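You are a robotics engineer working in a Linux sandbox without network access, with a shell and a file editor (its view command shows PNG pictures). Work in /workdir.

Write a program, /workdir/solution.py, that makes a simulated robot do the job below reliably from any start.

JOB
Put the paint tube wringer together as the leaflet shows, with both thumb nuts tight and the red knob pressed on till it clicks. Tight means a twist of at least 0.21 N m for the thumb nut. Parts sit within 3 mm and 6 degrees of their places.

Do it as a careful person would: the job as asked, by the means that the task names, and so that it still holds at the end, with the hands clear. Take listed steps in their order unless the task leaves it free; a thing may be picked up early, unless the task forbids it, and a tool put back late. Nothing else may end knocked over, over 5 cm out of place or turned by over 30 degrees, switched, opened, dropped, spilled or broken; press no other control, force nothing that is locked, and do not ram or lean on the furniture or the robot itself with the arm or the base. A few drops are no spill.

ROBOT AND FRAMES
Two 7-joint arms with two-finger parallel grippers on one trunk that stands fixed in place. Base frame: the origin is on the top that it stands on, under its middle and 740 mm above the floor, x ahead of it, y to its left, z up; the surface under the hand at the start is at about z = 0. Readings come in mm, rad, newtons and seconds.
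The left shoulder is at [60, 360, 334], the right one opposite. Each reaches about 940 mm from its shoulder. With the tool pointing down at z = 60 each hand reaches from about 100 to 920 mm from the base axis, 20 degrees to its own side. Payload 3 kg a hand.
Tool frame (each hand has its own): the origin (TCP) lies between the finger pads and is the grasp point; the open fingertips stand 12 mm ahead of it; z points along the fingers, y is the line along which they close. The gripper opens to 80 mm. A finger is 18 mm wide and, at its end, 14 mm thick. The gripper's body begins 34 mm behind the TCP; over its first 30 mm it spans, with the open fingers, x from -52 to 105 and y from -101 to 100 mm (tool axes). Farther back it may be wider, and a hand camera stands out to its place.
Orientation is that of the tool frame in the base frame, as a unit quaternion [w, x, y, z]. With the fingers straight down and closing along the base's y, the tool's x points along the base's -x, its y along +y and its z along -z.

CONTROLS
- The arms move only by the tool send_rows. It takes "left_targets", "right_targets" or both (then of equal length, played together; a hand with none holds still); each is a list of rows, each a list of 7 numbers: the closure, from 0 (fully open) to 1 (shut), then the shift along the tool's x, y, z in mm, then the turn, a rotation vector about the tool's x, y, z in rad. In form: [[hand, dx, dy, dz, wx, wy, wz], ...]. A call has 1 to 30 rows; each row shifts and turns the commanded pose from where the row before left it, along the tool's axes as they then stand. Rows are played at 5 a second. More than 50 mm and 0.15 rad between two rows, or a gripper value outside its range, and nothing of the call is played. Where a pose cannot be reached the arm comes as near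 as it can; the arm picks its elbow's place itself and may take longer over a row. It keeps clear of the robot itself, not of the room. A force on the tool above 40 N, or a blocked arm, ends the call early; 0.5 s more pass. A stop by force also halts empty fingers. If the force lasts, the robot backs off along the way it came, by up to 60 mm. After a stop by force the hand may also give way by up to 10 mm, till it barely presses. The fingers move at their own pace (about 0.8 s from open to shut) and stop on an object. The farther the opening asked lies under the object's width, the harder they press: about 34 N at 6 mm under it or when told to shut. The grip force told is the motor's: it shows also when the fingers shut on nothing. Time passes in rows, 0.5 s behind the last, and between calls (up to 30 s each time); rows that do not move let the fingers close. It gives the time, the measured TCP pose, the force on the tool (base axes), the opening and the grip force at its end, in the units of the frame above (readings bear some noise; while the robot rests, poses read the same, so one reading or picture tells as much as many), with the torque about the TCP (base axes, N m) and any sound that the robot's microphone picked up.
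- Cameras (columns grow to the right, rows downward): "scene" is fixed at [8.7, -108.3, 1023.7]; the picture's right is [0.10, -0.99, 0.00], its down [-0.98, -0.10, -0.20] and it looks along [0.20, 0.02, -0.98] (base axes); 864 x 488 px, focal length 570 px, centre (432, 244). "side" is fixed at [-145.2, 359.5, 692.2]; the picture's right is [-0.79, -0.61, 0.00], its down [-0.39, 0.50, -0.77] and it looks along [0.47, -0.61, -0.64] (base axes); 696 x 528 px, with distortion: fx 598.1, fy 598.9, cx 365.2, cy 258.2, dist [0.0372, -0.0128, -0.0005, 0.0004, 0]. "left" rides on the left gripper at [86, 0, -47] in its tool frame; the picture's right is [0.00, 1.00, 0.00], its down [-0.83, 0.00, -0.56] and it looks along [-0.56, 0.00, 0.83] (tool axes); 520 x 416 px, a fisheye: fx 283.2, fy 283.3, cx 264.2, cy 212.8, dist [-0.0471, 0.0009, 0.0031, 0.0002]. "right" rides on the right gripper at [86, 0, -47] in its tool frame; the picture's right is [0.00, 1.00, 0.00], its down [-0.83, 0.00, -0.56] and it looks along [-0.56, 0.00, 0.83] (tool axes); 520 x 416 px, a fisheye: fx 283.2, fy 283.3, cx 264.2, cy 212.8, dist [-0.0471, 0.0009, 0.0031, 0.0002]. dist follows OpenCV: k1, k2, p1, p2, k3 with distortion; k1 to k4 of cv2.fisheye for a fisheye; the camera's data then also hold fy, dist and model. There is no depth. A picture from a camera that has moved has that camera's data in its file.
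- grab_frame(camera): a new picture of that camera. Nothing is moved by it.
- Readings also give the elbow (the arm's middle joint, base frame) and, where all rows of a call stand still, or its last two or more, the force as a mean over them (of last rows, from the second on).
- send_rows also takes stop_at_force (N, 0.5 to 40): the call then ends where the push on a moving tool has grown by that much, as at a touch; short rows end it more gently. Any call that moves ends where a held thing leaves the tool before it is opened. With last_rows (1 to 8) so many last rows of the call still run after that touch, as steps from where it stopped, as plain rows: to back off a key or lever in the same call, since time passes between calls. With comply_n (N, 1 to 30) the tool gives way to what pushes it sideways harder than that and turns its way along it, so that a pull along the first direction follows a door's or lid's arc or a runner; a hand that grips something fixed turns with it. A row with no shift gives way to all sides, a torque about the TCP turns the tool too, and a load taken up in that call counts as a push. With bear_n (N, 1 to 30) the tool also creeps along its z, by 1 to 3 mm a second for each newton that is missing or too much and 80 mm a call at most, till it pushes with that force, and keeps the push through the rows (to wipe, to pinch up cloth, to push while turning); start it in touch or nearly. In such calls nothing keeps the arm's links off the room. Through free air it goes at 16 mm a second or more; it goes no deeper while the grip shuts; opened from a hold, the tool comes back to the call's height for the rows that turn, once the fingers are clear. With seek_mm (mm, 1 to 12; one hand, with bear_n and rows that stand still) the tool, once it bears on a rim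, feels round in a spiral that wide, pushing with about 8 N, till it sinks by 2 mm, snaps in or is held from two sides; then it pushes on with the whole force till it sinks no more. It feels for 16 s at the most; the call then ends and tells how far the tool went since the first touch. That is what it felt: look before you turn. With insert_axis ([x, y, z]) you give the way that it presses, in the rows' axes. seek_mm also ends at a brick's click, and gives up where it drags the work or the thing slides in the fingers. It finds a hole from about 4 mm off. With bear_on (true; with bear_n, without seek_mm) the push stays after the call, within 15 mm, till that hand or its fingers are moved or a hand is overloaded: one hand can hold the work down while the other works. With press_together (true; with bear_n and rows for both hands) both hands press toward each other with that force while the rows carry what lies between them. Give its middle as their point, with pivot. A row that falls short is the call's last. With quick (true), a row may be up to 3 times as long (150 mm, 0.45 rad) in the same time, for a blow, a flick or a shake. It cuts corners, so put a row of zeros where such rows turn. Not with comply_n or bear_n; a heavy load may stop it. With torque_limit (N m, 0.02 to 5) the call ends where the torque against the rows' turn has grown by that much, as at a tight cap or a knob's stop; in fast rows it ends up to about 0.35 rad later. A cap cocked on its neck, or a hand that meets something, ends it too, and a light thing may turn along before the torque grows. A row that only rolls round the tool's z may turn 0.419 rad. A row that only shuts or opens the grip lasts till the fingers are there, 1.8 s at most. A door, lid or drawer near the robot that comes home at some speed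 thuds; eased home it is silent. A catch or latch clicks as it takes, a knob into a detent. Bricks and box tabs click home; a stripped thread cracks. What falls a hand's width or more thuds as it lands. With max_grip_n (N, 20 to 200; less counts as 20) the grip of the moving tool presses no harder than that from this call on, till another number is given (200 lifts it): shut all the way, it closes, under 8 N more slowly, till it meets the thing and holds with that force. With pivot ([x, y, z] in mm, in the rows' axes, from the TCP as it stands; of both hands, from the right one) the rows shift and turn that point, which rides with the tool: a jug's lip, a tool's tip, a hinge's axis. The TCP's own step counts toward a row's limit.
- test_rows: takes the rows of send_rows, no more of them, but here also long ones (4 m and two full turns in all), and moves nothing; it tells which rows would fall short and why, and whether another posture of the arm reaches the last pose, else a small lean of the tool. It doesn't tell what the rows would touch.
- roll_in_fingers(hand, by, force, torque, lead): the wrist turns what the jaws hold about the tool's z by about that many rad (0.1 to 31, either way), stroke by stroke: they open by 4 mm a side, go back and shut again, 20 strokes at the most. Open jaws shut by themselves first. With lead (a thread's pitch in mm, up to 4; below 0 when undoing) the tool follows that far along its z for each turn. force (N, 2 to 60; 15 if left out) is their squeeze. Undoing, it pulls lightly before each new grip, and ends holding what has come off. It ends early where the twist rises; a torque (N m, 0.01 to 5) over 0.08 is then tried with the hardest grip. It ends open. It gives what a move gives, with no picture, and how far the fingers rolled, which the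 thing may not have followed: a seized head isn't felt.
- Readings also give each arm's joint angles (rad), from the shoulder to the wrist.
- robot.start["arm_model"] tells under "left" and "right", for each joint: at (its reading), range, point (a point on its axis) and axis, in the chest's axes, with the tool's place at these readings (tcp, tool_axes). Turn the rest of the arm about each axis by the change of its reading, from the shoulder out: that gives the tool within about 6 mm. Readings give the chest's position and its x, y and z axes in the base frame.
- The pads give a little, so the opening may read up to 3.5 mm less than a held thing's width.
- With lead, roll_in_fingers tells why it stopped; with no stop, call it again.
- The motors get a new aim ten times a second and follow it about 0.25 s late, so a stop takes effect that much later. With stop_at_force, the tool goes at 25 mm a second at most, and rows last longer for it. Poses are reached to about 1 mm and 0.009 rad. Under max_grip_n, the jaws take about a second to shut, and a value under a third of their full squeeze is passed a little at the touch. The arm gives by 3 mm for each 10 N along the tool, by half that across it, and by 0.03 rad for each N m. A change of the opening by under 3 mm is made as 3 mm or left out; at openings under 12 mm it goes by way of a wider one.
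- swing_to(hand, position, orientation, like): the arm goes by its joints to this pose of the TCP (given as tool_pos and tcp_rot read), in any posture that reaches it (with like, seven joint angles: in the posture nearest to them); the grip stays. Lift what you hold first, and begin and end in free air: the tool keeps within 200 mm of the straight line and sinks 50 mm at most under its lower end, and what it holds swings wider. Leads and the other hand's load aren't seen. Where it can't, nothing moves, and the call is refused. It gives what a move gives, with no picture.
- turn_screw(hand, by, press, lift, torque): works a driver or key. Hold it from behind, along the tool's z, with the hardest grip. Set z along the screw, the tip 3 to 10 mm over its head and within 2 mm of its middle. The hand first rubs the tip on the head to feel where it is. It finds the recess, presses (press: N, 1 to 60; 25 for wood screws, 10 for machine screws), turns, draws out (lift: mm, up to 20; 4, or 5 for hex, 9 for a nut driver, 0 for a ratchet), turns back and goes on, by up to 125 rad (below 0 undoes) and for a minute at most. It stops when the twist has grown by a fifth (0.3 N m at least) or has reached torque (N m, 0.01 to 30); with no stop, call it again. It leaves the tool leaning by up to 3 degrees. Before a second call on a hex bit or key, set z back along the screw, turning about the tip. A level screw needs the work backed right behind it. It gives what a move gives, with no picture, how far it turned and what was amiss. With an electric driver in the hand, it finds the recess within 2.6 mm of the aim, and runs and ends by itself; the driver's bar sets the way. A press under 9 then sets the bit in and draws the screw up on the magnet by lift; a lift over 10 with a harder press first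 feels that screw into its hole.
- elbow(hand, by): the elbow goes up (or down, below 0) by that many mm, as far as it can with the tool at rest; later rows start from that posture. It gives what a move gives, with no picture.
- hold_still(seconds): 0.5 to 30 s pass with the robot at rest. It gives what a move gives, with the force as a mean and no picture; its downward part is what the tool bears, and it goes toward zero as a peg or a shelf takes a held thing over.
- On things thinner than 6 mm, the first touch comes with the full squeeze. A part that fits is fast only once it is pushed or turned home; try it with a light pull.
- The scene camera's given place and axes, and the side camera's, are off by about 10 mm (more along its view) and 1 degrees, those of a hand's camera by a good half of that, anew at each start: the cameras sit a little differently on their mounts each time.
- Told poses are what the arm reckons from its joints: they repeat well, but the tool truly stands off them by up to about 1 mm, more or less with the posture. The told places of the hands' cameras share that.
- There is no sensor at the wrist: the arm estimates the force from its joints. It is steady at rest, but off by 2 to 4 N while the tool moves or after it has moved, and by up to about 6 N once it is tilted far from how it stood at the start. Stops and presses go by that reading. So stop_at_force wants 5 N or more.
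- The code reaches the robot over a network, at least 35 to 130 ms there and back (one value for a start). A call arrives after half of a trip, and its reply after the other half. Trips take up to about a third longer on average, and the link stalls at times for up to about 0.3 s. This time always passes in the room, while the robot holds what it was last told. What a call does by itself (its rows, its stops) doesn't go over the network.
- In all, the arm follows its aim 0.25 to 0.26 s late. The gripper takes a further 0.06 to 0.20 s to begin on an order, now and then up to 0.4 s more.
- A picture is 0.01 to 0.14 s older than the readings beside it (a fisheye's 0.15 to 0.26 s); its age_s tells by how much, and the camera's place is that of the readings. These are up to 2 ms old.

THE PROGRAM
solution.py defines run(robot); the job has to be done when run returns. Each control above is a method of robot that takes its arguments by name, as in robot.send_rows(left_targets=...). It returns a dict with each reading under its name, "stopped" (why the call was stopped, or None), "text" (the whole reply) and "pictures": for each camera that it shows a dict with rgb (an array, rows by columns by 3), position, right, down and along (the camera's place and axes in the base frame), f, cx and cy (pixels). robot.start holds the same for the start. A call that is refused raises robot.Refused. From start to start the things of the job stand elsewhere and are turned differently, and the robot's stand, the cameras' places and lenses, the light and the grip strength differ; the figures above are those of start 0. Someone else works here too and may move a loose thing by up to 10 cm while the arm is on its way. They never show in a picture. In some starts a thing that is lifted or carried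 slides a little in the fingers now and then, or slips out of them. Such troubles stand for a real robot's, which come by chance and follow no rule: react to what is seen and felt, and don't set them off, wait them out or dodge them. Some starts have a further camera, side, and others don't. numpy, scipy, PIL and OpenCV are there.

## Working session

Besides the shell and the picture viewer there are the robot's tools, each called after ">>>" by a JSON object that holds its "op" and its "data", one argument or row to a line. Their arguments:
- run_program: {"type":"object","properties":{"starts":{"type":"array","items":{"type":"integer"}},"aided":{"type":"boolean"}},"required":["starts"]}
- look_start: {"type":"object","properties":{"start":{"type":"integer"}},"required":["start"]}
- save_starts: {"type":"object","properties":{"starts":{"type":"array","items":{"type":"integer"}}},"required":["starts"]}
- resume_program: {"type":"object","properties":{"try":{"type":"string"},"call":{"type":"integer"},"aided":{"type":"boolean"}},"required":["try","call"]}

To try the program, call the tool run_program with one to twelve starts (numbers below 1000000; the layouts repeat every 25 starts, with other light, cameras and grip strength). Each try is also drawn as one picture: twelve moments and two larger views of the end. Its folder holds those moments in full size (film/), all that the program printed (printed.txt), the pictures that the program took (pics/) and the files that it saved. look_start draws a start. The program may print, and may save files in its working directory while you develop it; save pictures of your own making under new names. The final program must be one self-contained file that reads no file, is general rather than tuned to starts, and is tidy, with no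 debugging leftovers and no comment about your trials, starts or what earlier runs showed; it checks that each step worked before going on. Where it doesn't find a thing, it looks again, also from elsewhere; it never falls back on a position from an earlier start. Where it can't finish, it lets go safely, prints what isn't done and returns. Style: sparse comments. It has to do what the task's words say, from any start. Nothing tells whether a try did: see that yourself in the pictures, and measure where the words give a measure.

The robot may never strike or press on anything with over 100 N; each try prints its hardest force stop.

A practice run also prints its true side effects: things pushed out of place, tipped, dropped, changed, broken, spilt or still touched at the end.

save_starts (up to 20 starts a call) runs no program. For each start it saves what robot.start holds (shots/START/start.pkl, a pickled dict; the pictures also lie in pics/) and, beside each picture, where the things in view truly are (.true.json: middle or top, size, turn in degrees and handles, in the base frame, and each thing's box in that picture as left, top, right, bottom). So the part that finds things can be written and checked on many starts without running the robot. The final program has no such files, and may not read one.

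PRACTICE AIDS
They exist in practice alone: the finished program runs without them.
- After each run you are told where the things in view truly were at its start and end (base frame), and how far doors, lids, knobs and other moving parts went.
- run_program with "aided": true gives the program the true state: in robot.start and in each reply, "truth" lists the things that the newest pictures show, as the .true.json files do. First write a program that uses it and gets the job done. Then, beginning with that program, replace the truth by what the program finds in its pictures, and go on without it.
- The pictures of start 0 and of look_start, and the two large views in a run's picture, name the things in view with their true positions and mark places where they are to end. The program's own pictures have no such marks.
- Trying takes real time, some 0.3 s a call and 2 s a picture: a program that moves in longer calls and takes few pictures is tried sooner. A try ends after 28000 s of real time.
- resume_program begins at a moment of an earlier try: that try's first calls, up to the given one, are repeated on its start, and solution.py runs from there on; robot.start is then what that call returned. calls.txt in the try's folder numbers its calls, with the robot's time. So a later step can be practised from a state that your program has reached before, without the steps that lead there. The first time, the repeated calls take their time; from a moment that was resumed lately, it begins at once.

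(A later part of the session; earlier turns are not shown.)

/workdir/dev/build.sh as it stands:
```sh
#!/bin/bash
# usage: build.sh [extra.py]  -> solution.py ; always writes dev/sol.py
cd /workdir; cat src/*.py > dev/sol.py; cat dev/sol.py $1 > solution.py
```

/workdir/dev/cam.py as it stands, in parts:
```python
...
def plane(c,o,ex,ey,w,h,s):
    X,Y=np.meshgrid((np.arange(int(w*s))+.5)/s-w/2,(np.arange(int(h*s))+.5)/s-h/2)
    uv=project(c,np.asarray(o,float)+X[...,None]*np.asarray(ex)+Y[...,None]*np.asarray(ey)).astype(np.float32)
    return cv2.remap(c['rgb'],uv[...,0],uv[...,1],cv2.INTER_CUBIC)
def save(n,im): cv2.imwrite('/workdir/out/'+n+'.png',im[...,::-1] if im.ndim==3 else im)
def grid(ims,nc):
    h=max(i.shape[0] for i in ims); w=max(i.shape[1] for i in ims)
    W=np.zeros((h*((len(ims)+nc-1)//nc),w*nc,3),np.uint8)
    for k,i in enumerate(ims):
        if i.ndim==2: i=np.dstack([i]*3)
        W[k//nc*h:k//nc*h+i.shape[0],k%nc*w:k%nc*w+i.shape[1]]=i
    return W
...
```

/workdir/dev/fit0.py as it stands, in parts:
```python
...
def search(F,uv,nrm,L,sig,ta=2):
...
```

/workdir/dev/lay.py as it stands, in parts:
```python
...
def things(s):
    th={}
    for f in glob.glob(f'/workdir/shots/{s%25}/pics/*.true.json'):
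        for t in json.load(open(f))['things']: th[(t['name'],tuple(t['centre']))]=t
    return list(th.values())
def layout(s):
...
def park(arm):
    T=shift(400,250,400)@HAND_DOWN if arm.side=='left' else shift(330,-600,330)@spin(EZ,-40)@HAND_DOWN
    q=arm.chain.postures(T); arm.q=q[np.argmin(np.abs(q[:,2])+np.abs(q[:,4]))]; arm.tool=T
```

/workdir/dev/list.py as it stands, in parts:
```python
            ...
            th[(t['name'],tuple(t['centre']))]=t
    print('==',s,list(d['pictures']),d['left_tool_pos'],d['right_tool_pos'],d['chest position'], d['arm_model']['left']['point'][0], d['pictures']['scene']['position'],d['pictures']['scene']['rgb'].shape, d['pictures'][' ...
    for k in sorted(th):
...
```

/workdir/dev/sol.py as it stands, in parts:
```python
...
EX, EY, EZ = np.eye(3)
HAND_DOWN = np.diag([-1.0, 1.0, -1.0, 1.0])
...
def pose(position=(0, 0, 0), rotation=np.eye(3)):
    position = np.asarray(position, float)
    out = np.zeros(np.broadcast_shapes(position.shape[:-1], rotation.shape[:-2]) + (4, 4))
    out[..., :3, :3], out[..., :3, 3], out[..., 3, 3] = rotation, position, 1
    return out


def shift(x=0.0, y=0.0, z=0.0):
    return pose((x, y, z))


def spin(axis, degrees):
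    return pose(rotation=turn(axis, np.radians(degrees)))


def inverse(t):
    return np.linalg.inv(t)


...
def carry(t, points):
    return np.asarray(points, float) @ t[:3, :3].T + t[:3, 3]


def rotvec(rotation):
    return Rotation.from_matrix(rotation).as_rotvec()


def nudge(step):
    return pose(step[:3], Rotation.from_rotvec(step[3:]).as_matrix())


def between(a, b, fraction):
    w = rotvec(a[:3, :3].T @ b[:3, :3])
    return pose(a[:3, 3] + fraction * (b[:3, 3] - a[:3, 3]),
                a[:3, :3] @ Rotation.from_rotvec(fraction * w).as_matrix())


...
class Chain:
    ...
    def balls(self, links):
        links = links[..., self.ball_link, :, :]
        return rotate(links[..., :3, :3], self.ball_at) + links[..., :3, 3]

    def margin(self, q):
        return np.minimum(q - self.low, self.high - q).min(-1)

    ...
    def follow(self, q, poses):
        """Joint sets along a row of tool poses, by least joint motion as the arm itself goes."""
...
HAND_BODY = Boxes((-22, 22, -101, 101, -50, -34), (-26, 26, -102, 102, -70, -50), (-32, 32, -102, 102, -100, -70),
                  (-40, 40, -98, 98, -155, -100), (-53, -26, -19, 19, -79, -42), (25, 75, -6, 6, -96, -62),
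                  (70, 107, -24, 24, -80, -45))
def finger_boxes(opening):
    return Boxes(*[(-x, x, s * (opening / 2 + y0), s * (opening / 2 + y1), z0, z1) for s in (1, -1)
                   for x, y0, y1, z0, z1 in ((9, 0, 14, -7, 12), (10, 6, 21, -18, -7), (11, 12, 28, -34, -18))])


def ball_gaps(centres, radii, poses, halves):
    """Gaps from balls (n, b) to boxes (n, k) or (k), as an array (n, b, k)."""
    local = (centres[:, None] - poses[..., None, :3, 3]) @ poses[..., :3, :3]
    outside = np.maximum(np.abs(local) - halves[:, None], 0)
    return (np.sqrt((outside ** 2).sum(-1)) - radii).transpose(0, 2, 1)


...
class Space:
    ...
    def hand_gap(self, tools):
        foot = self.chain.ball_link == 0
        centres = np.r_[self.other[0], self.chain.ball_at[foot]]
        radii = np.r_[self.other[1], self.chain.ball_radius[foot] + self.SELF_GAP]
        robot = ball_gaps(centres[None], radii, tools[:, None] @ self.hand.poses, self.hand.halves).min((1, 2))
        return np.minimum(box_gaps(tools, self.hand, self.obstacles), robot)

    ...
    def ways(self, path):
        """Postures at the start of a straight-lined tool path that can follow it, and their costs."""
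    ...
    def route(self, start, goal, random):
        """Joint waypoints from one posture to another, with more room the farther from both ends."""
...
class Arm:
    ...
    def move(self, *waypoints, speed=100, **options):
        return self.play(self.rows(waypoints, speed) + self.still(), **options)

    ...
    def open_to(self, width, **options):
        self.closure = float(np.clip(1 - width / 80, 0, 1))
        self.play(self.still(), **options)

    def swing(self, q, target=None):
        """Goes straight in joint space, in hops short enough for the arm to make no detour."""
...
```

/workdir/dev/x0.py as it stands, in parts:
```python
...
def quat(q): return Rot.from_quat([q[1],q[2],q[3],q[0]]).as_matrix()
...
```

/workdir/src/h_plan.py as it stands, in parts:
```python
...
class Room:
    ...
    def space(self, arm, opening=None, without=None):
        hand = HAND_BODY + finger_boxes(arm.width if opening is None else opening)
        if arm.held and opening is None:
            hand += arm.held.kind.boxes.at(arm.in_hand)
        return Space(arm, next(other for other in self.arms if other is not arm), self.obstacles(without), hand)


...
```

>>> {"op": "run_program", "data": {
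  "starts": [5],
  "aided": true
}}

```text
start 5: the program ran to its end; ended at 105 s after 453 calls; force stops 0; side effects: none; picture: runs/006_start5/film.png
truly, at the start (base frame, mm): long axle roller middle [167.0, -148.0, 24.0], turned 1.0 degrees; short axle roller middle [111.0, -139.0, 24.0], turned 1.0 degrees; brass pressure block middle [289.0, -156.0, 9.0], turned 51.0 degrees; brass pressure block middle [305.0, -661.0, 9.0], turned 64.0 degrees; bridge plate middle [249.0, -398.0, 4.0], turned -66.0 degrees; tube guide middle [213.0, -538.0, 8.0], turned 113.0 degrees; thumb nut middle [358.0, -339.0, 8.0], turned 123.0 degrees; thumb nut middle [330.0, -539.0, 8.0], turned 169.0 degrees; red hand knob middle [341.0, -25.0, 29.0], turned 63.0 degrees; wheel chock middle [346.0, -13.0, 12.0], turned -117.0 degrees; wringer leaflet middle [557.0, -312.0, 133.0], turned -94.0 degrees
truly, at the end (base frame, mm): long axle roller middle [167.0, -148.0, 24.0], turned 1.0 degrees; short axle roller middle [111.0, -139.0, 24.0], turned 1.0 degrees; brass pressure block middle [289.0, -156.0, 9.0], turned 51.0 degrees; brass pressure block middle [305.0, -661.0, 9.0], turned 64.0 degrees; bridge plate middle [249.0, -398.0, 4.0], turned -66.0 degrees; tube guide middle [213.0, -538.0, 8.0], turned 113.0 degrees; thumb nut middle [358.0, -339.0, 8.0], turned 123.0 degrees; thumb nut middle [330.0, -539.0, 8.0], turned 169.0 degrees; red hand knob middle [341.0, -25.0, 29.0], turned 63.0 degrees; roller cradle middle [139.0, -139.0, 14.0], turned -89.0 degrees; wringer leaflet middle [557.0, -312.0, 133.0], turned -94.0 degrees; wooden wedge middle [255.0, 384.0, 8.0], turned -94.0 degrees; pressure plate middle [399.0, 455.0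, 5.0], turned -92.0 degrees
at 1 0.0 5.7
at 2 0.04 11.2
no route
at 2 0.06 21.2
at 2 0.01 27.0
at 1 0.01 34.0
at 3 0.01 43.2
at 1 0.0 48.6
at 3 0.03 59.0
at 2 0.03 67.7
at 1 0.1 72.4
at 1 0.03 78.2
at 2 0.08 87.0
at 2 0.13 93.1
at 2 0.03 103.3
```

```bash
cd /workdir/dev; cat /tmp/p1.txt; cat > p3.py <<'EOF'
from lay import *
import re,collections
out=pickle.load(open('/workdir/runs/006_start5/probe.pkl','rb'))
room=layout(5); R,L=room.arms; park(L); ch=R.chain
hand=HAND_BODY+finger_boxes(80)
C=collections.Counter(); res=[]
for q,T,rows,t in out:
    m=re.search(r'\(row (\d+): ([^;]*);',t)
    C[m.group(2) if m else t[:40]]+=1
    if m and 'body' in m.group(2):
        k=int(m.group(1)); P=[T]
        for r in rows: P.append(P[-1]@nudge(np.array(r[1:])))
        tr=ch.follow(q[None],P[1:])[0]
        if ch.margin(tr[:k]).min()<0.0: continue
        qq=tr[[max(k-2,0),k-1]]
        links=ch.links(qq); balls=ch.balls(links); rad=ch.ball_radius
        hg=ball_gaps(balls[:,ch.trunk],rad[ch.trunk],(links[:,7]@ch.tool)[:,None]@hand.poses,hand.halves)
        own=np.linalg.norm(balls[:,ch.far,None]-balls[:,None,ch.trunk],axis=-1)-rad[ch.far,None]-rad[ch.trunk]
        i,j=np.unravel_index(hg[1].argmin(),hg[1].shape); a,b=np.unravel_index(own[1].argmin(),own[1].shape)
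        res.append((j,i,hg[1].min(),own[1].min(),a,b,P[k][2,3],k))
print(C)
res=np.array(res); 
for j in np.unique(res[:,0]):
    for i in np.unique(res[res[:,0]==j,1]):
        r=res[(res[:,0]==j)&(res[:,1]==i)]; print('hand',int(j),'ball',int(i),len(r),'gap',np.percentile(r[:,2],[0,50,100]).round(),'own',np.percentile(r[:,3],[0,50,100]).round(),'z',np.percentile(r[:,6],[0,100]).round())
EOF
python3 p3.py
```

```text
5 rol:6f | rol:4fF | blo:- r~5 l~5 S- | blo:3F | pla:3fF | nut:- r~2 S3 | nut:6F | gui:6fF | kno:3 6s
9 rol:6 | rol:4fF | blo:- r~2 l~2 S3 | blo:2F | pla:5F | nut:6fF | nut:- S6 | gui:- r~0 S- | kno:3f 6s
12 rol:6f | rol:4fF | blo:3fF | blo:- r~7 l~7 S4 | pla:5F | nut:6F | nut:6F | gui:- r~0 S- | kno:4 5s
21 rol:8f | rol:7fF | blo:7f | blo:- S4 | pla:3fF | nut:7fF | nut:- S6 | gui:- r~2 S- | kno:4f 5s
Counter({"the arm would meet the robot's body": 194, 'joint 2, 4 at its end (1 is at the shoulder)': 118, 'every row is in reach': 91, 'joint 4 at its end (1 is at the shoulder)': 17})
hand 0 ball 2 1 gap [31. 31. 31.] own [42. 42. 42.] z [27. 27.]
hand 0 ball 3 2 gap [24. 30. 37.] own [53. 55. 56.] z [45. 61.]
hand 0 ball 4 10 gap [28. 37. 40.] own [ 0. 21. 49.] z [ 77. 104.]
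hand 0 ball 5 3 gap [30. 33. 35.] own [26. 32. 60.] z [106. 127.]
hand 0 ball 6 5 gap [10. 17. 24.] own [42. 46. 72.] z [110. 123.]
hand 1 ball 6 2 gap [26. 27. 28.] own [ 7. 31. 54.] z [92. 92.]
hand 6 ball 4 1 gap [21. 21. 21.] own [16. 16. 16.] z [52. 52.]
hand 6 ball 5 13 gap [23. 41. 55.] own [-5.  6. 10.] z [ 99. 135.]
hand 6 ball 6 1 gap [-4. -4. -4.] own [44. 44. 44.] z [123. 123.]
hand 6 ball 7 1 gap [-21. -21. -21.] own [43. 43. 43.] z [159. 159.]
hand 7 ball 1 1 gap [19. 19. 19.] own [68. 68. 68.] z [47. 47.]
hand 7 ball 2 3 gap [26. 26. 37.] own [55. 67. 88.] z [ 61. 120.]
hand 7 ball 3 2 gap [40. 40. 40.] own [49. 62. 74.] z [112. 130.]
hand 7 ball 4 3 gap [18. 24. 34.] own [52. 56. 59.] z [151. 168.]
hand 10 ball 1 1 gap [35. 35. 35.] own [35. 35. 35.] z [48. 48.]
hand 10 ball 2 9 gap [34. 38. 42.] own [16. 31. 52.] z [ 71. 122.]
hand 10 ball 3 1 gap [40. 40. 40.] own [48. 48. 48.] z [101. 101.]
```

```bash
cd /workdir/dev; cat > p4.py <<'EOF'
from lay import *
import re,collections,cam
out=pickle.load(open('/workdir/runs/006_start5/probe.pkl','rb'))
print([re.search(r'short by ([\d.]+)',t).group(1) for q,T,rows,t in out if 'body' in t[:200] and 'joint' not in t][:40])
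for s in range(25):
    l=[(t['name'].split()[-1],int(t['centre'][0]-60),int(t['centre'][1]+360)) for t in things(s) if np.hypot(t['centre'][0]-60,t['centre'][1]+360)<185]
    print(s,l)
ims=[]
for s in (1,7,13,21,11,6):
    d=pickle.load(open(f'/workdir/shots/{s}/start.pkl','rb')); c=d['pictures']['scene']
    c=dict(c,**{k:np.array(c[k]) for k in ('position','right','down','along')})
    ims.append(cam.plane(c,(100,-360,0),(0,-1,0),(-1,0,0),500,400,1.1))
cam.save('a',cam.grid(ims,3))
EOF
python3 p4.py
```

```text
['5.0', '5.0', '5.0', '5.0', '6.0', '4.0', '5.0', '6.0', '6.0', '4.0', '4.0', '6.0', '4.0', '5.0', '6.0', '3.0', '4.0', '5.0', '4.0', '4.0', '6.0', '3.0', '5.0', '4.0', '6.0', '5.0', '5.0', '5.0', '6.0', '5.0', '3.0', '6.0', '5.0', '6.0', '6.0', '4.0', '5.0', '6.0', '3.0', '5.0']
0 [('block', 59, -131), ('guide', 74, 143)]
1 [('block', 155, -24)]
2 []
3 [('block', 66, 134), ('block', 131, -130)]
4 [('roller', 84, 164), ('block', -11, -164)]
5 []
6 [('roller', 91, 139), ('nut', 131, -48)]
7 [('guide', 155, 95), ('nut', -18, 117)]
8 [('nut', 82, 137)]
9 [('block', 114, 99), ('nut', 153, -35)]
10 [('nut', 173, 22), ('nut', 132, -37)]
11 [('guide', 123, -34)]
12 [('block', 113, 70)]
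13 [('nut', 111, 92)]
14 [('block', 150, -33), ('guide', 131, 128)]
15 []
16 [('nut', 109, -79)]
17 [('nut', 111, -104)]
18 [('block', 47, 109)]
19 [('block', 69, 132)]
20 []
21 [('roller', 153, 83), ('roller', 104, 112)]
22 [('block', 172, -67)]
23 [('nut', 124, -125)]
24 []
```

View /workdir/out/a.png

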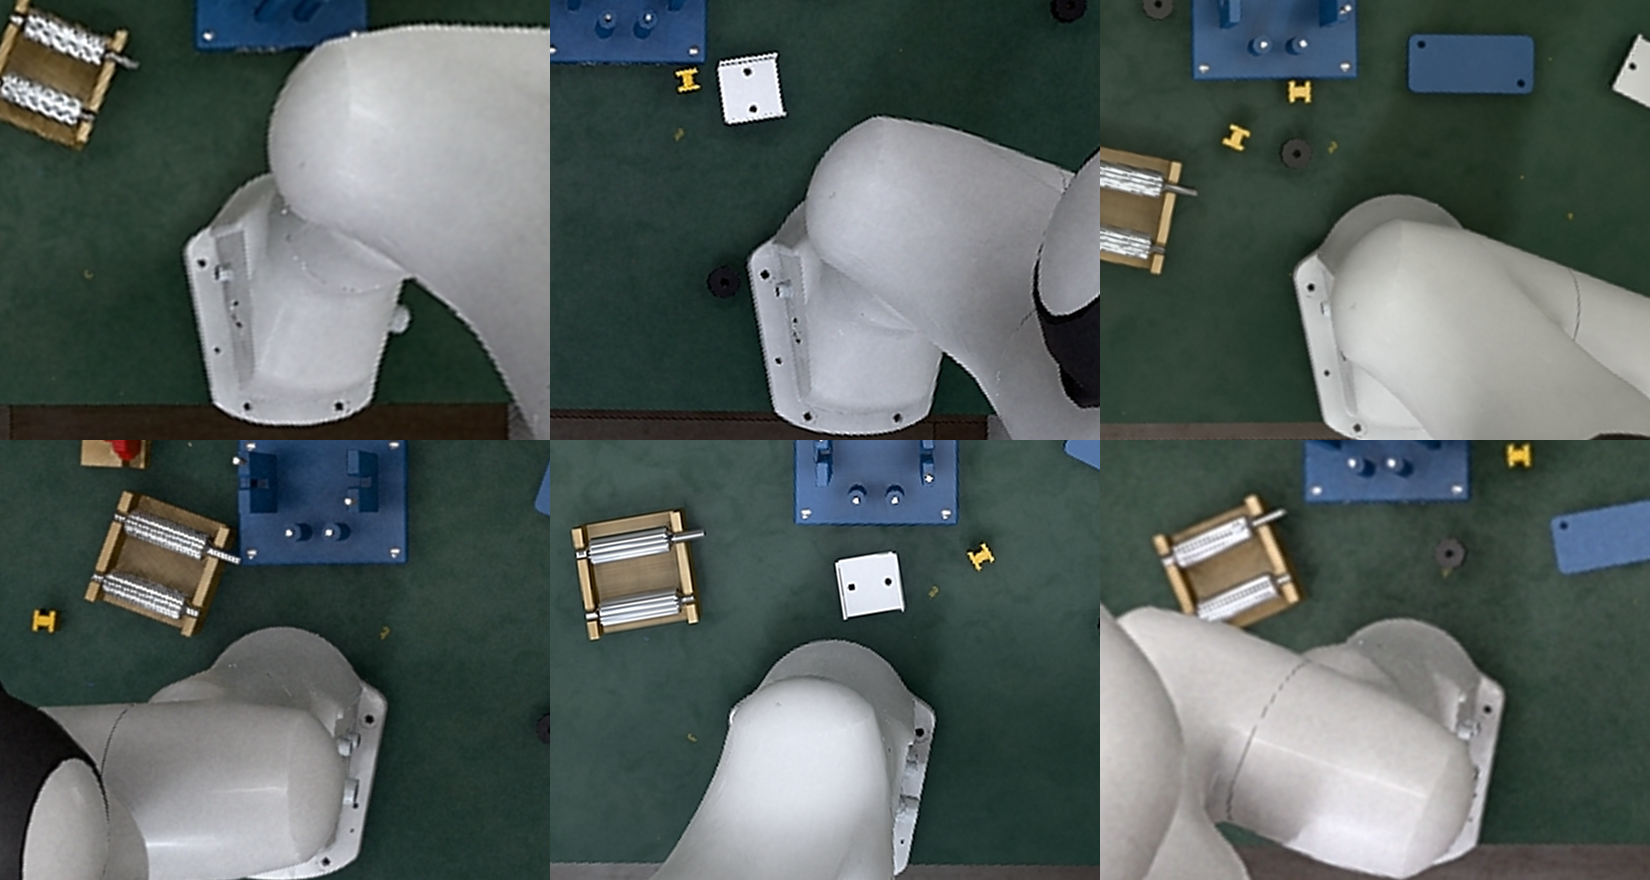

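```bash
cd /workdir; cat > dev/r_probe.py <<'EOF'

import sys, pickle, re
sys.path.insert(0,'/workdir/dev')
def goto(room,arm,q,rnd):
    sp=room.space(arm); way=sp.route(arm.q,q,rnd)
    if way is None: print('no route'); return False
    for w in way: arm.swing(w)
    return True
def gaps(A,R,q):
    ch=A.chain; hand=HAND_BODY+finger_boxes(A.width); links=ch.links(q); T=links[:,7]@ch.tool
    b=ch.balls(links) if A is R else np.broadcast_to(R.chain.balls(R.chain.links(R.q)),(len(q),len(ch.ball_radius),3))
    tr=ch.trunk
    hg=ball_gaps(b[:,tr],ch.ball_radius[tr],T[:,None]@hand.poses,hand.halves).min((1,2))
    own=(np.linalg.norm(ch.balls(links)[:,ch.far,None]-b[:,None,tr],axis=-1)-ch.ball_radius[ch.far,None]-ch.ball_radius[tr]).min((1,2))
    return np.minimum(hg,own+25)
def probe(robot,room,A,R,rnd,out,count,azr):
    n=0
    while n<count:
        az=rnd.uniform(*azr); r=rnd.uniform(190,260); lean=rnd.uniform(0,55)
        T=shift(60,-360)@spin(EZ,az)@shift(r,0,rnd.uniform(110,150))@spin(EY,lean)@spin(EZ,rnd.choice([0,0,90,180,180,270])+rnd.uniform(-20,20))@HAND_DOWN
        sp=room.space(A); q,c=sp.ways([T,shift(z=-80)@T])
        if not len(q) or sp.hand_gap(T[None])[0]<20: continue
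        q=q[np.argmin(c+rnd.random(len(c))*2)]
        if gaps(A,R,q[None])[0]<55: continue
        try:
            if not goto(room,A,q,rnd): continue
        except robot.Refused as e:
            print('refused',e); continue
        n+=1; A.open_to(rnd.choice([30,30,78])); m=0
        for k in range(150):
            d=np.array([60,-360,0])-A.tool[:3,3]; d[2]=0; d=d/np.linalg.norm(d)*170+rnd.normal(size=3)*[35,35,0]
            z=rnd.choice([14,14,25,50,80,120,160])
            rot=Rotation.from_rotvec(rnd.normal(size=3)*0.15).as_matrix()@A.tool[:3,:3]
            P0=pose([*A.tool[:2,3],z],rot); u=d/np.linalg.norm(d)
            P=[between(A.tool,P0,f) for f in np.linspace(0.1,1,10)]+[shift(*(u*t))@P0 for t in np.arange(0,200,6)]
            tr=A.chain.follow(A.q[None],P)[0]; g=gaps(A,R,tr); mg=A.chain.margin(tr)
            i=np.argmax(g<58); j=np.argmax(g<15)
            if i<11 or j==0 or mg[:j].min()<0.01: continue
            P1=P[i]; W=[A.tool,P0,P1]+[shift(*(u*2.0*t))@P1 for t in range(1,29)]
            rows=[]
            for a,b in zip(W,W[1:]):
                st=inverse(a)@b; rows.append([A.closure,*st[:3,3].tolist(),*rotvec(st[:3,:3]).tolist()])
            t=robot.test_rows(**{A.side+'_targets':rows})['text']
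            out.append((A.side,A.q,R.q,A.width,W,t)); m+=1
            if m>=22: break
def run(robot):
    import lay
    lr=lay.layout(5); R,L=Arm(robot,'right'),Arm(robot,'left'); room=Room([R,L]); rnd=np.random.default_rng(1)
    room.frame=lr.frame; room.leaflet=lr.leaflet; room.right_edge=-880
    L.move(shift(z=70)@L.tool, shift(400,250,400)@HAND_DOWN,speed=200)
    out=[]
    probe(robot,room,R,R,rnd,out,26,(-100,100))
    lay.park(lr.arms[0]); goto(room,R,lr.arms[0].q,rnd)
    probe(robot,room,L,R,rnd,out,14,(20,100))
    pickle.dump(out,open('probe.pkl','wb')); print(len(out))
EOF
dev/build.sh dev/r_probe.py
```

```text
(no output)
```

>>> {"op": "run_program", "data": {
  "starts": [5],
  "aided": true
}}

```text
start 5: the program ran to its end; ended at 357 s after 921 calls; force stops 0; side effects: none; picture: runs/007_start5/film.png
truly, at the start (base frame, mm): long axle roller middle [167.0, -148.0, 24.0], turned 1.0 degrees; short axle roller middle [111.0, -139.0, 24.0], turned 1.0 degrees; brass pressure block middle [289.0, -156.0, 9.0], turned 51.0 degrees; brass pressure block middle [305.0, -661.0, 9.0], turned 64.0 degrees; bridge plate middle [249.0, -398.0, 4.0], turned -66.0 degrees; tube guide middle [213.0, -538.0, 8.0], turned 113.0 degrees; thumb nut middle [358.0, -339.0, 8.0], turned 123.0 degrees; thumb nut middle [330.0, -539.0, 8.0], turned 169.0 degrees; red hand knob middle [341.0, -25.0, 29.0], turned 63.0 degrees; wheel chock middle [346.0, -13.0, 12.0], turned -117.0 degrees; wringer leaflet middle [557.0, -312.0, 133.0], turned -94.0 degrees
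truly, at the end (base frame, mm): long axle roller middle [167.0, -148.0, 24.0], turned 1.0 degrees; short axle roller middle [111.0, -139.0, 24.0], turned 1.0 degrees; brass pressure block middle [289.0, -156.0, 9.0], turned 51.0 degrees; brass pressure block middle [305.0, -661.0, 9.0], turned 64.0 degrees; bridge plate middle [249.0, -398.0, 4.0], turned -66.0 degrees; tube guide middle [213.0, -538.0, 8.0], turned 113.0 degrees; thumb nut middle [358.0, -339.0, 8.0], turned 123.0 degrees; thumb nut middle [330.0, -539.0, 8.0], turned 169.0 degrees; red hand knob middle [341.0, -25.0, 29.0], turned 63.0 degrees; roller cradle middle [139.0, -139.0, 14.0], turned -89.0 degrees; wheel chock middle [346.0, -13.0, 12.0], turned -117.0 degrees; wringer leaflet middle [557.0, -312.0, 133.0], turned -94.0 degrees
no route
no route
no route
806
```

```bash
cd /workdir/dev; cat > p3.py <<'EOF'
from lay import *
import re,collections
out=pickle.load(open('/workdir/runs/007_start5/probe.pkl','rb'))
room=layout(5); R,L=room.arms; park(L)
C=collections.Counter(); D=[]
for side,q,rq,w,W,t in out:
    A=R if side=='right' else L; ch=A.chain
    m=re.search(r'\(row (\d+): ([^;]*);',t)
    why=m.group(2) if m else t[:40]; k=int(m.group(1)) if m else 31
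    C[side,why,'early' if k<=2 else '']+=1
    if k<=2 or 'joint' in why: continue
    k=min(k,30); P=[between(W[0],W[1],f) for f in np.linspace(.1,1,10)]+[between(W[1],W[2],f) for f in np.linspace(.1,1,10)]+W[3:k+1]
    qq=ch.follow(q[None],P)[0,-1]
    D.append((side,qq,qq if A is R else rq,w,W[k],m is not None))
pickle.dump(D,open('self.pkl','wb'))
print(C)
rows=collections.defaultdict(list)
for side,qq,rq,w,T,hit in D:
    A=R if side=='right' else L; ch=A.chain; hand=HAND_BODY+finger_boxes(w)
    b=R.chain.balls(R.chain.links(rq)); rad=ch.ball_radius; own_b=ch.balls(ch.links(qq))
    hg=ball_gaps(b[None,ch.trunk],rad[ch.trunk],(T@hand.poses)[None],hand.halves)[0]
    own=np.linalg.norm(own_b[ch.far,None]-b[None,ch.trunk],axis=-1)-rad[ch.far,None]-rad[ch.trunk]
    i,j=np.unravel_index(hg.argmin(),hg.shape); a,bb=np.unravel_index(own.argmin(),own.shape)
    az=np.degrees(np.arctan2(T[1,3]+360,T[0,3]-60))
    if own.min()+25<hg.min(): rows[side,'own',int(ch.far[a]),int(bb),hit].append(own.min())
    else: rows[side,'hand','f%d'%(w>50) if j>=7 else int(j),int(i),hit].append(hg.min())
for k in sorted(rows,key=str):
    if len(rows[k])>2: print(k,len(rows[k]),np.percentile(rows[k],[0,25,50,75,100]).round())
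EOF
python3 p3.py
```

```text
Counter({('right', "the arm would meet the robot's body", ''): 434, ('left', "the arm would meet the robot's body", ''): 228, ('right', 'every row is in reach', ''): 76, ('left', 'every row is in reach', ''): 46, ('left', 'the arm would meet the other arm', ''): 20, ('right', 'joint 4, 7 at its end (1 is at the shoulder)', ''): 2})
('left', 'hand', 'f0', 0, True) 20 [12. 21. 24. 28. 32.]
('left', 'hand', 'f0', 1, True) 8 [30. 31. 32. 33. 36.]
('left', 'hand', 'f0', 2, True) 11 [37. 39. 40. 40. 42.]
('left', 'hand', 'f1', 0, True) 6 [20. 23. 25. 28. 31.]
('left', 'hand', 'f1', 1, True) 6 [30. 31. 31. 31. 34.]
('left', 'hand', 0, 1, True) 14 [24. 26. 27. 29. 32.]
('left', 'hand', 0, 2, True) 28 [25. 30. 31. 33. 37.]
('left', 'hand', 0, 3, True) 11 [29. 32. 35. 36. 39.]
('left', 'hand', 0, 4, True) 6 [19. 21. 23. 27. 28.]
('left', 'hand', 0, 5, True) 6 [15. 26. 30. 35. 40.]
('left', 'hand', 1, 1, True) 3 [27. 28. 28. 28. 28.]
('left', 'hand', 3, 10, False) 14 [-1.  3.  6.  9. 16.]
('left', 'hand', 3, 10, True) 12 [ 9. 18. 24. 25. 35.]
('left', 'hand', 4, 1, True) 34 [26. 30. 31. 32. 34.]
('left', 'hand', 4, 2, True) 10 [31. 35. 35. 35. 36.]
('left', 'hand', 4, 3, True) 5 [38. 38. 40. 40. 41.]
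('left', 'hand', 6, 1, True) 6 [23. 27. 27. 28. 32.]
('left', 'hand', 6, 10, False) 12 [12. 14. 16. 17. 29.]
('left', 'hand', 6, 2, True) 23 [24. 26. 28. 31. 37.]
('left', 'hand', 6, 3, True) 13 [27. 30. 30. 33. 34.]
('left', 'hand', 6, 4, False) 6 [-1.  1.  2.  2.  3.]
('left', 'hand', 6, 4, True) 7 [ 4. 10. 20. 26. 28.]
('left', 'hand', 6, 5, False) 8 [ 4. 10. 13. 18. 23.]
('left', 'hand', 6, 5, True) 4 [18. 23. 26. 26. 27.]
('left', 'own', 29, 10, True) 4 [ 4.  5.  8. 12. 13.]
('right', 'hand', 'f0', 0, False) 10 [-3. -1.  7. 10. 15.]
('right', 'hand', 'f0', 0, True) 63 [ 1. 13. 18. 23. 31.]
('right', 'hand', 'f0', 1, True) 33 [19. 24. 26. 31. 36.]
('right', 'hand', 'f0', 2, True) 8 [27. 29. 34. 35. 37.]
('right', 'hand', 'f0', 3, True) 4 [33. 34. 35. 37. 40.]
('right', 'hand', 'f1', 0, False) 7 [-1.  0.  2.  5.  6.]
('right', 'hand', 'f1', 0, True) 42 [-2.  5. 11. 21. 31.]
('right', 'hand', 'f1', 1, True) 37 [18. 21. 25. 31. 36.]
('right', 'hand', 'f1', 2, True) 6 [25. 27. 29. 35. 38.]
('right', 'hand', 0, 1, True) 26 [14. 27. 29. 30. 32.]
('right', 'hand', 0, 2, True) 49 [11. 18. 22. 26. 35.]
('right', 'hand', 0, 3, True) 10 [23. 24. 25. 25. 36.]
('right', 'hand', 0, 4, True) 12 [13. 16. 25. 35. 39.]
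('right', 'hand', 0, 5, True) 3 [38. 39. 39. 40. 42.]
('right', 'hand', 0, 6, False) 7 [ 7. 10. 10. 15. 33.]
('right', 'hand', 0, 6, True) 8 [10. 13. 14. 18. 22.]
('right', 'hand', 0, 7, False) 11 [ 1.  7. 10. 11. 14.]
('right', 'hand', 4, 1, True) 4 [25. 26. 27. 27. 28.]
('right', 'hand', 4, 2, True) 6 [28. 31. 32. 33. 33.]
('right', 'hand', 6, 1, True) 23 [19. 26. 28. 29. 32.]
('right', 'hand', 6, 2, True) 49 [13. 20. 24. 27. 30.]
('right', 'hand', 6, 3, True) 11 [20. 22. 24. 25. 32.]
('right', 'hand', 6, 4, True) 9 [10. 18. 18. 22. 27.]
('right', 'hand', 6, 6, False) 7 [10. 10. 11. 12. 21.]
('right', 'hand', 6, 7, False) 9 [ 6. 10. 13. 13. 22.]
('right', 'own', 24, 10, True) 4 [-16. -15. -15. -13. -10.]
('right', 'own', 24, 8, False) 18 [-23. -18. -15. -12. -10.]
('right', 'own', 24, 8, True) 10 [-19. -10. -10.  -7.  -1.]
('right', 'own', 28, 10, False) 3 [-11. -10.  -9.  -8.  -6.]
('right', 'own', 29, 10, True) 3 [ 9.  9.  9. 10. 11.]
```

```bash
cd /workdir/dev; cat > p5.py <<'EOF'
from lay import *
import cam
D=pickle.load(open('self.pkl','rb'))
g=np.array(list(product(*[np.linspace(-1,1,9)]*3))); g=g[(np.abs(g)==1).any(1)]
im=np.full((1000,1600,3),255,np.uint8)
cols={0:(255,0,0),4:(0,160,0),6:(0,0,255),7:(0,0,0)}
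for side,qq,rq,w,T,hit in D:
    hand=HAND_BODY+finger_boxes(w); P=np.concatenate([carry(T@p,g*h) for p,h in zip(hand.poses,hand.halves)])-[60,-360,0]
    k=np.repeat(np.arange(len(hand.halves)),len(g)); r=np.hypot(P[:,0],P[:,1]); r2=r+np.maximum(P[:,2]-140,0)*0.7; i=r2.argmin()
    az=np.degrees(np.arctan2(P[i,1],P[i,0])); c=cols.get(min(k[i],7),(255,0,0))
    cv2.circle(im,(int(800+az*6),int(480-(r[i]-60)*7)),3,c,-1 if hit else 1)
    cv2.circle(im,(int(100+P[i,2]*5),int(980-(r[i]-60)*7)),3,c,-1 if hit else 1)
for r in range(60,130,10):
    for y0 in (480,980):
        cv2.line(im,(0,y0-(r-60)*7),(1600,y0-(r-60)*7),(200,200,200)); cv2.putText(im,str(r),(0,y0-(r-60)*7),0,.5,(0,0,0))
for a in range(-120,121,30): cv2.putText(im,str(a),(800+a*6,495),0,.5,(0,0,0))
for z in range(0,300,20): cv2.putText(im,str(z),(100+z*5,995),0,.5,(0,0,0))
cam.save('a',im)
EOF
python3 p5.py
```

```text
(no output)
```

View /workdir/out/a.png

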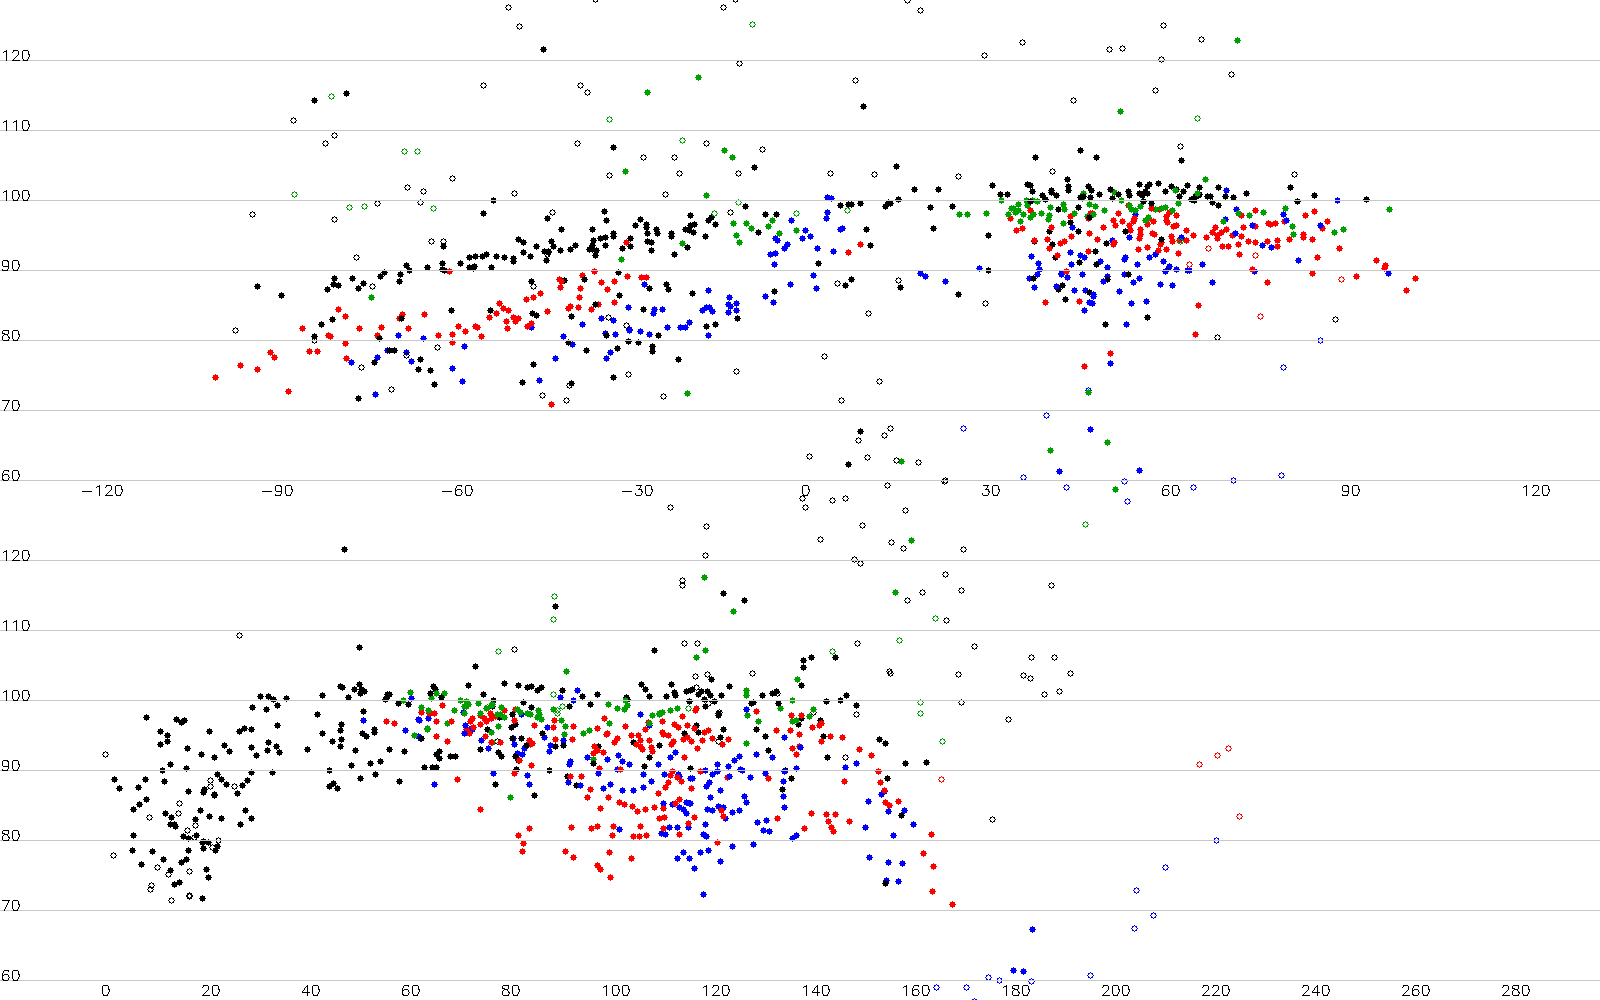

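```bash
cd /workdir/dev; cat > p6.py <<'EOF'
from lay import *
import cam
from x0 import quat
ims=[]
for i in range(6):
    a=pickle.load(open(f'/workdir/runs/005_start5/grip{i}.pkl','rb')); c,r=a[0],a[1]
    print(i,r.get('right_tool_pos'),r.get('right_tcp_rot'))
    T=pose(r['right_tool_pos'],quat(r['right_tcp_rot'])); eye=carry(inverse(T),c['position']); print(eye)
    im=cv2.resize((255*(c['rgb']/255.)**.6).astype(np.uint8),None,fx=2,fy=2,interpolation=cv2.INTER_CUBIC)
    if abs(eye[1])>abs(eye[0]):
        im=cam.plane(c,carry(T,(25,np.sign(eye[1])*15,-45)),T[:3,0],T[:3,2],200,130,4.5); im=(255*(im/255.)**.5).astype(np.uint8)
        for x in range(-70,125,10): cv2.line(im,(int((x+75)*4.5),0),(int((x+75)*4.5),12),(255,0,0)); cv2.putText(im,str(x),(int((x+75)*4.5)-8,25),0,.35,(255,255,0))
        for z in range(-100,20,10): cv2.line(im,(0,int((z+110)*4.5)),(900,int((z+110)*4.5)),(120,60,60)); cv2.putText(im,str(z),(14,int((z+110)*4.5)),0,.35,(255,255,0))
        ims.append(im)
cam.save('a',cam.grid(ims,2))
EOF
python3 p6.py
```

```text
0 None NoneTraceback (most recent call last):
  File "/workdir/dev/p6.py", line 8, in <module>
    T=pose(r['right_tool_pos'],quat(r['right_tcp_rot'])); eye=carry(inverse(T),c['position']); print(eye)
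           ~^^^^^^^^^^^^^^^^^^
KeyError: 'right_tool_pos'
```

View /workdir/out/a.png

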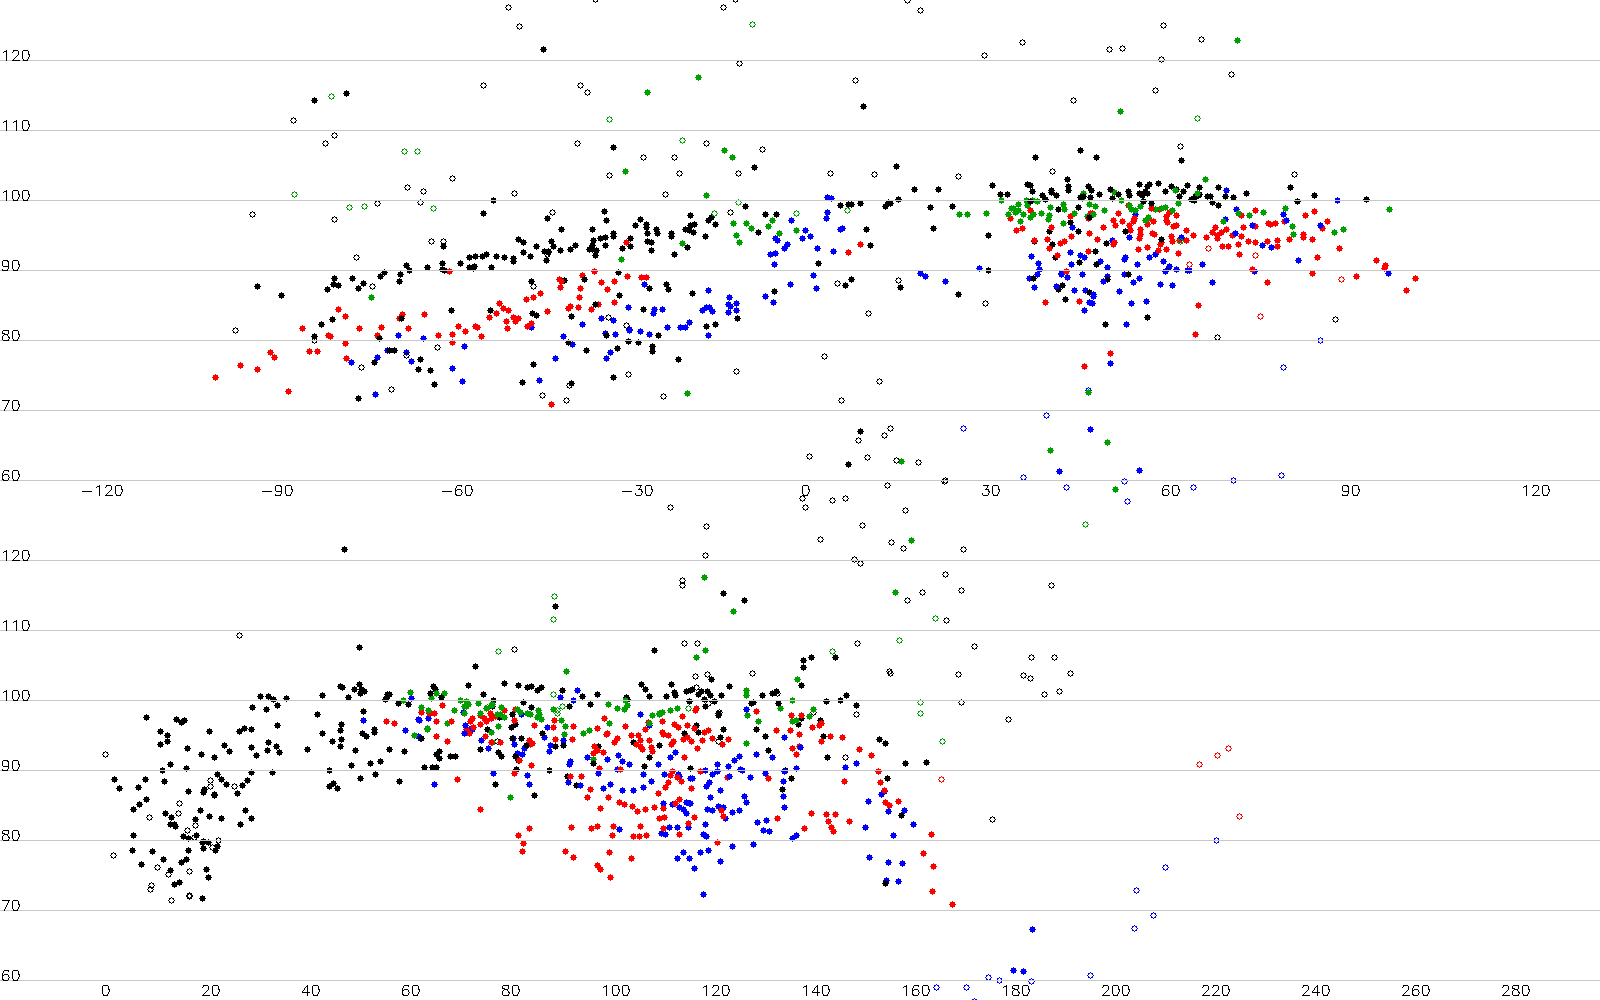

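```bash
cd /workdir/dev; grep -n -i "grip" ../runs/005_start5/solution.py | cut -c1-220; python3 -c "
import pickle
a=pickle.load(open('/workdir/runs/005_start5/grip0.pkl','rb')); print(len(a),[type(x) for x in a], a[1].keys() if hasattr(a[1],'keys') else a[1], a[2:] )
a=pickle.load(open('/workdir/runs/005_start5/gripR0.pkl','rb')); print(len(a),[type(x) for x in a], a[1].keys() if hasattr(a[1],'keys') else a[1], a[2:] )" | cut -c1-600
```

```text
31:    def grip(s,g,**kw):
109:        go(R,cr,G,down(y)); L.snap(f'grip{i}'); pickle.dump(R.last,open(f'gripR{i}.pkl','wb'))
110:    go(R,cr,G,down(0)); R.grip(1); L.snap('grip4'); pickle.dump(R.last,open(f'gripR4.pkl','wb')); R.snap('self1'); R.grip(0.6); R.snap('self2'); R.grip(0)
111:    go(R,cr,G,down(90,80)); L.snap('grip5'); pickle.dump(R.last,open(f'gripR5.pkl','wb'))
2 [<class 'dict'>, <class 'dict'>] dict_keys(['stopped', 'text', 'taken']) ()Traceback (most recent call last):
  File "<string>", line 4, in <module>
    a=pickle.load(open('/workdir/runs/005_start5/gripR0.pkl','rb')); print(len(a),[type(x) for x in a], a[1].keys() if hasattr(a[1],'keys') else a[1], a[2:] )
                                                                                                                               ~^^^
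KeyError: 1
```

```bash
cd /workdir/dev; sed -i "s|c,r=a\[0\],a\[1\]|c=a[0]; r=pickle.load(open(f'/workdir/runs/005_start5/gripR{i}.pkl','rb'))|" p6.py; python3 p6.py
```

```text
0 [330.2, -129.9, 299.9] [0.0, -0.001, 1.0, 0.0]
[ -1.22 261.   -30.9 ]
1 [329.9, -129.9, 300.2] [0.0, 0.708, -0.706, -0.002]
[-261.08   -1.65  -29.77]
2 [329.8, -129.8, 299.8] [0.0, 1.0, 0.001, -0.001]
[   1.56 -260.8   -31.  ]
3 [330.0, -130.0, 300.2] [0.001, 0.384, 0.924, 0.0]
[184.37 184.85 -30.8 ]
4 [329.8, -130.3, 300.2] [0.0, -0.002, 1.0, 0.002]
[ -2.15 261.51 -29.55]
5 [330.2, -130.1, 300.0] [0.455, -0.54, 0.542, 0.455]
[-75.12  -0.08 252.06]
```

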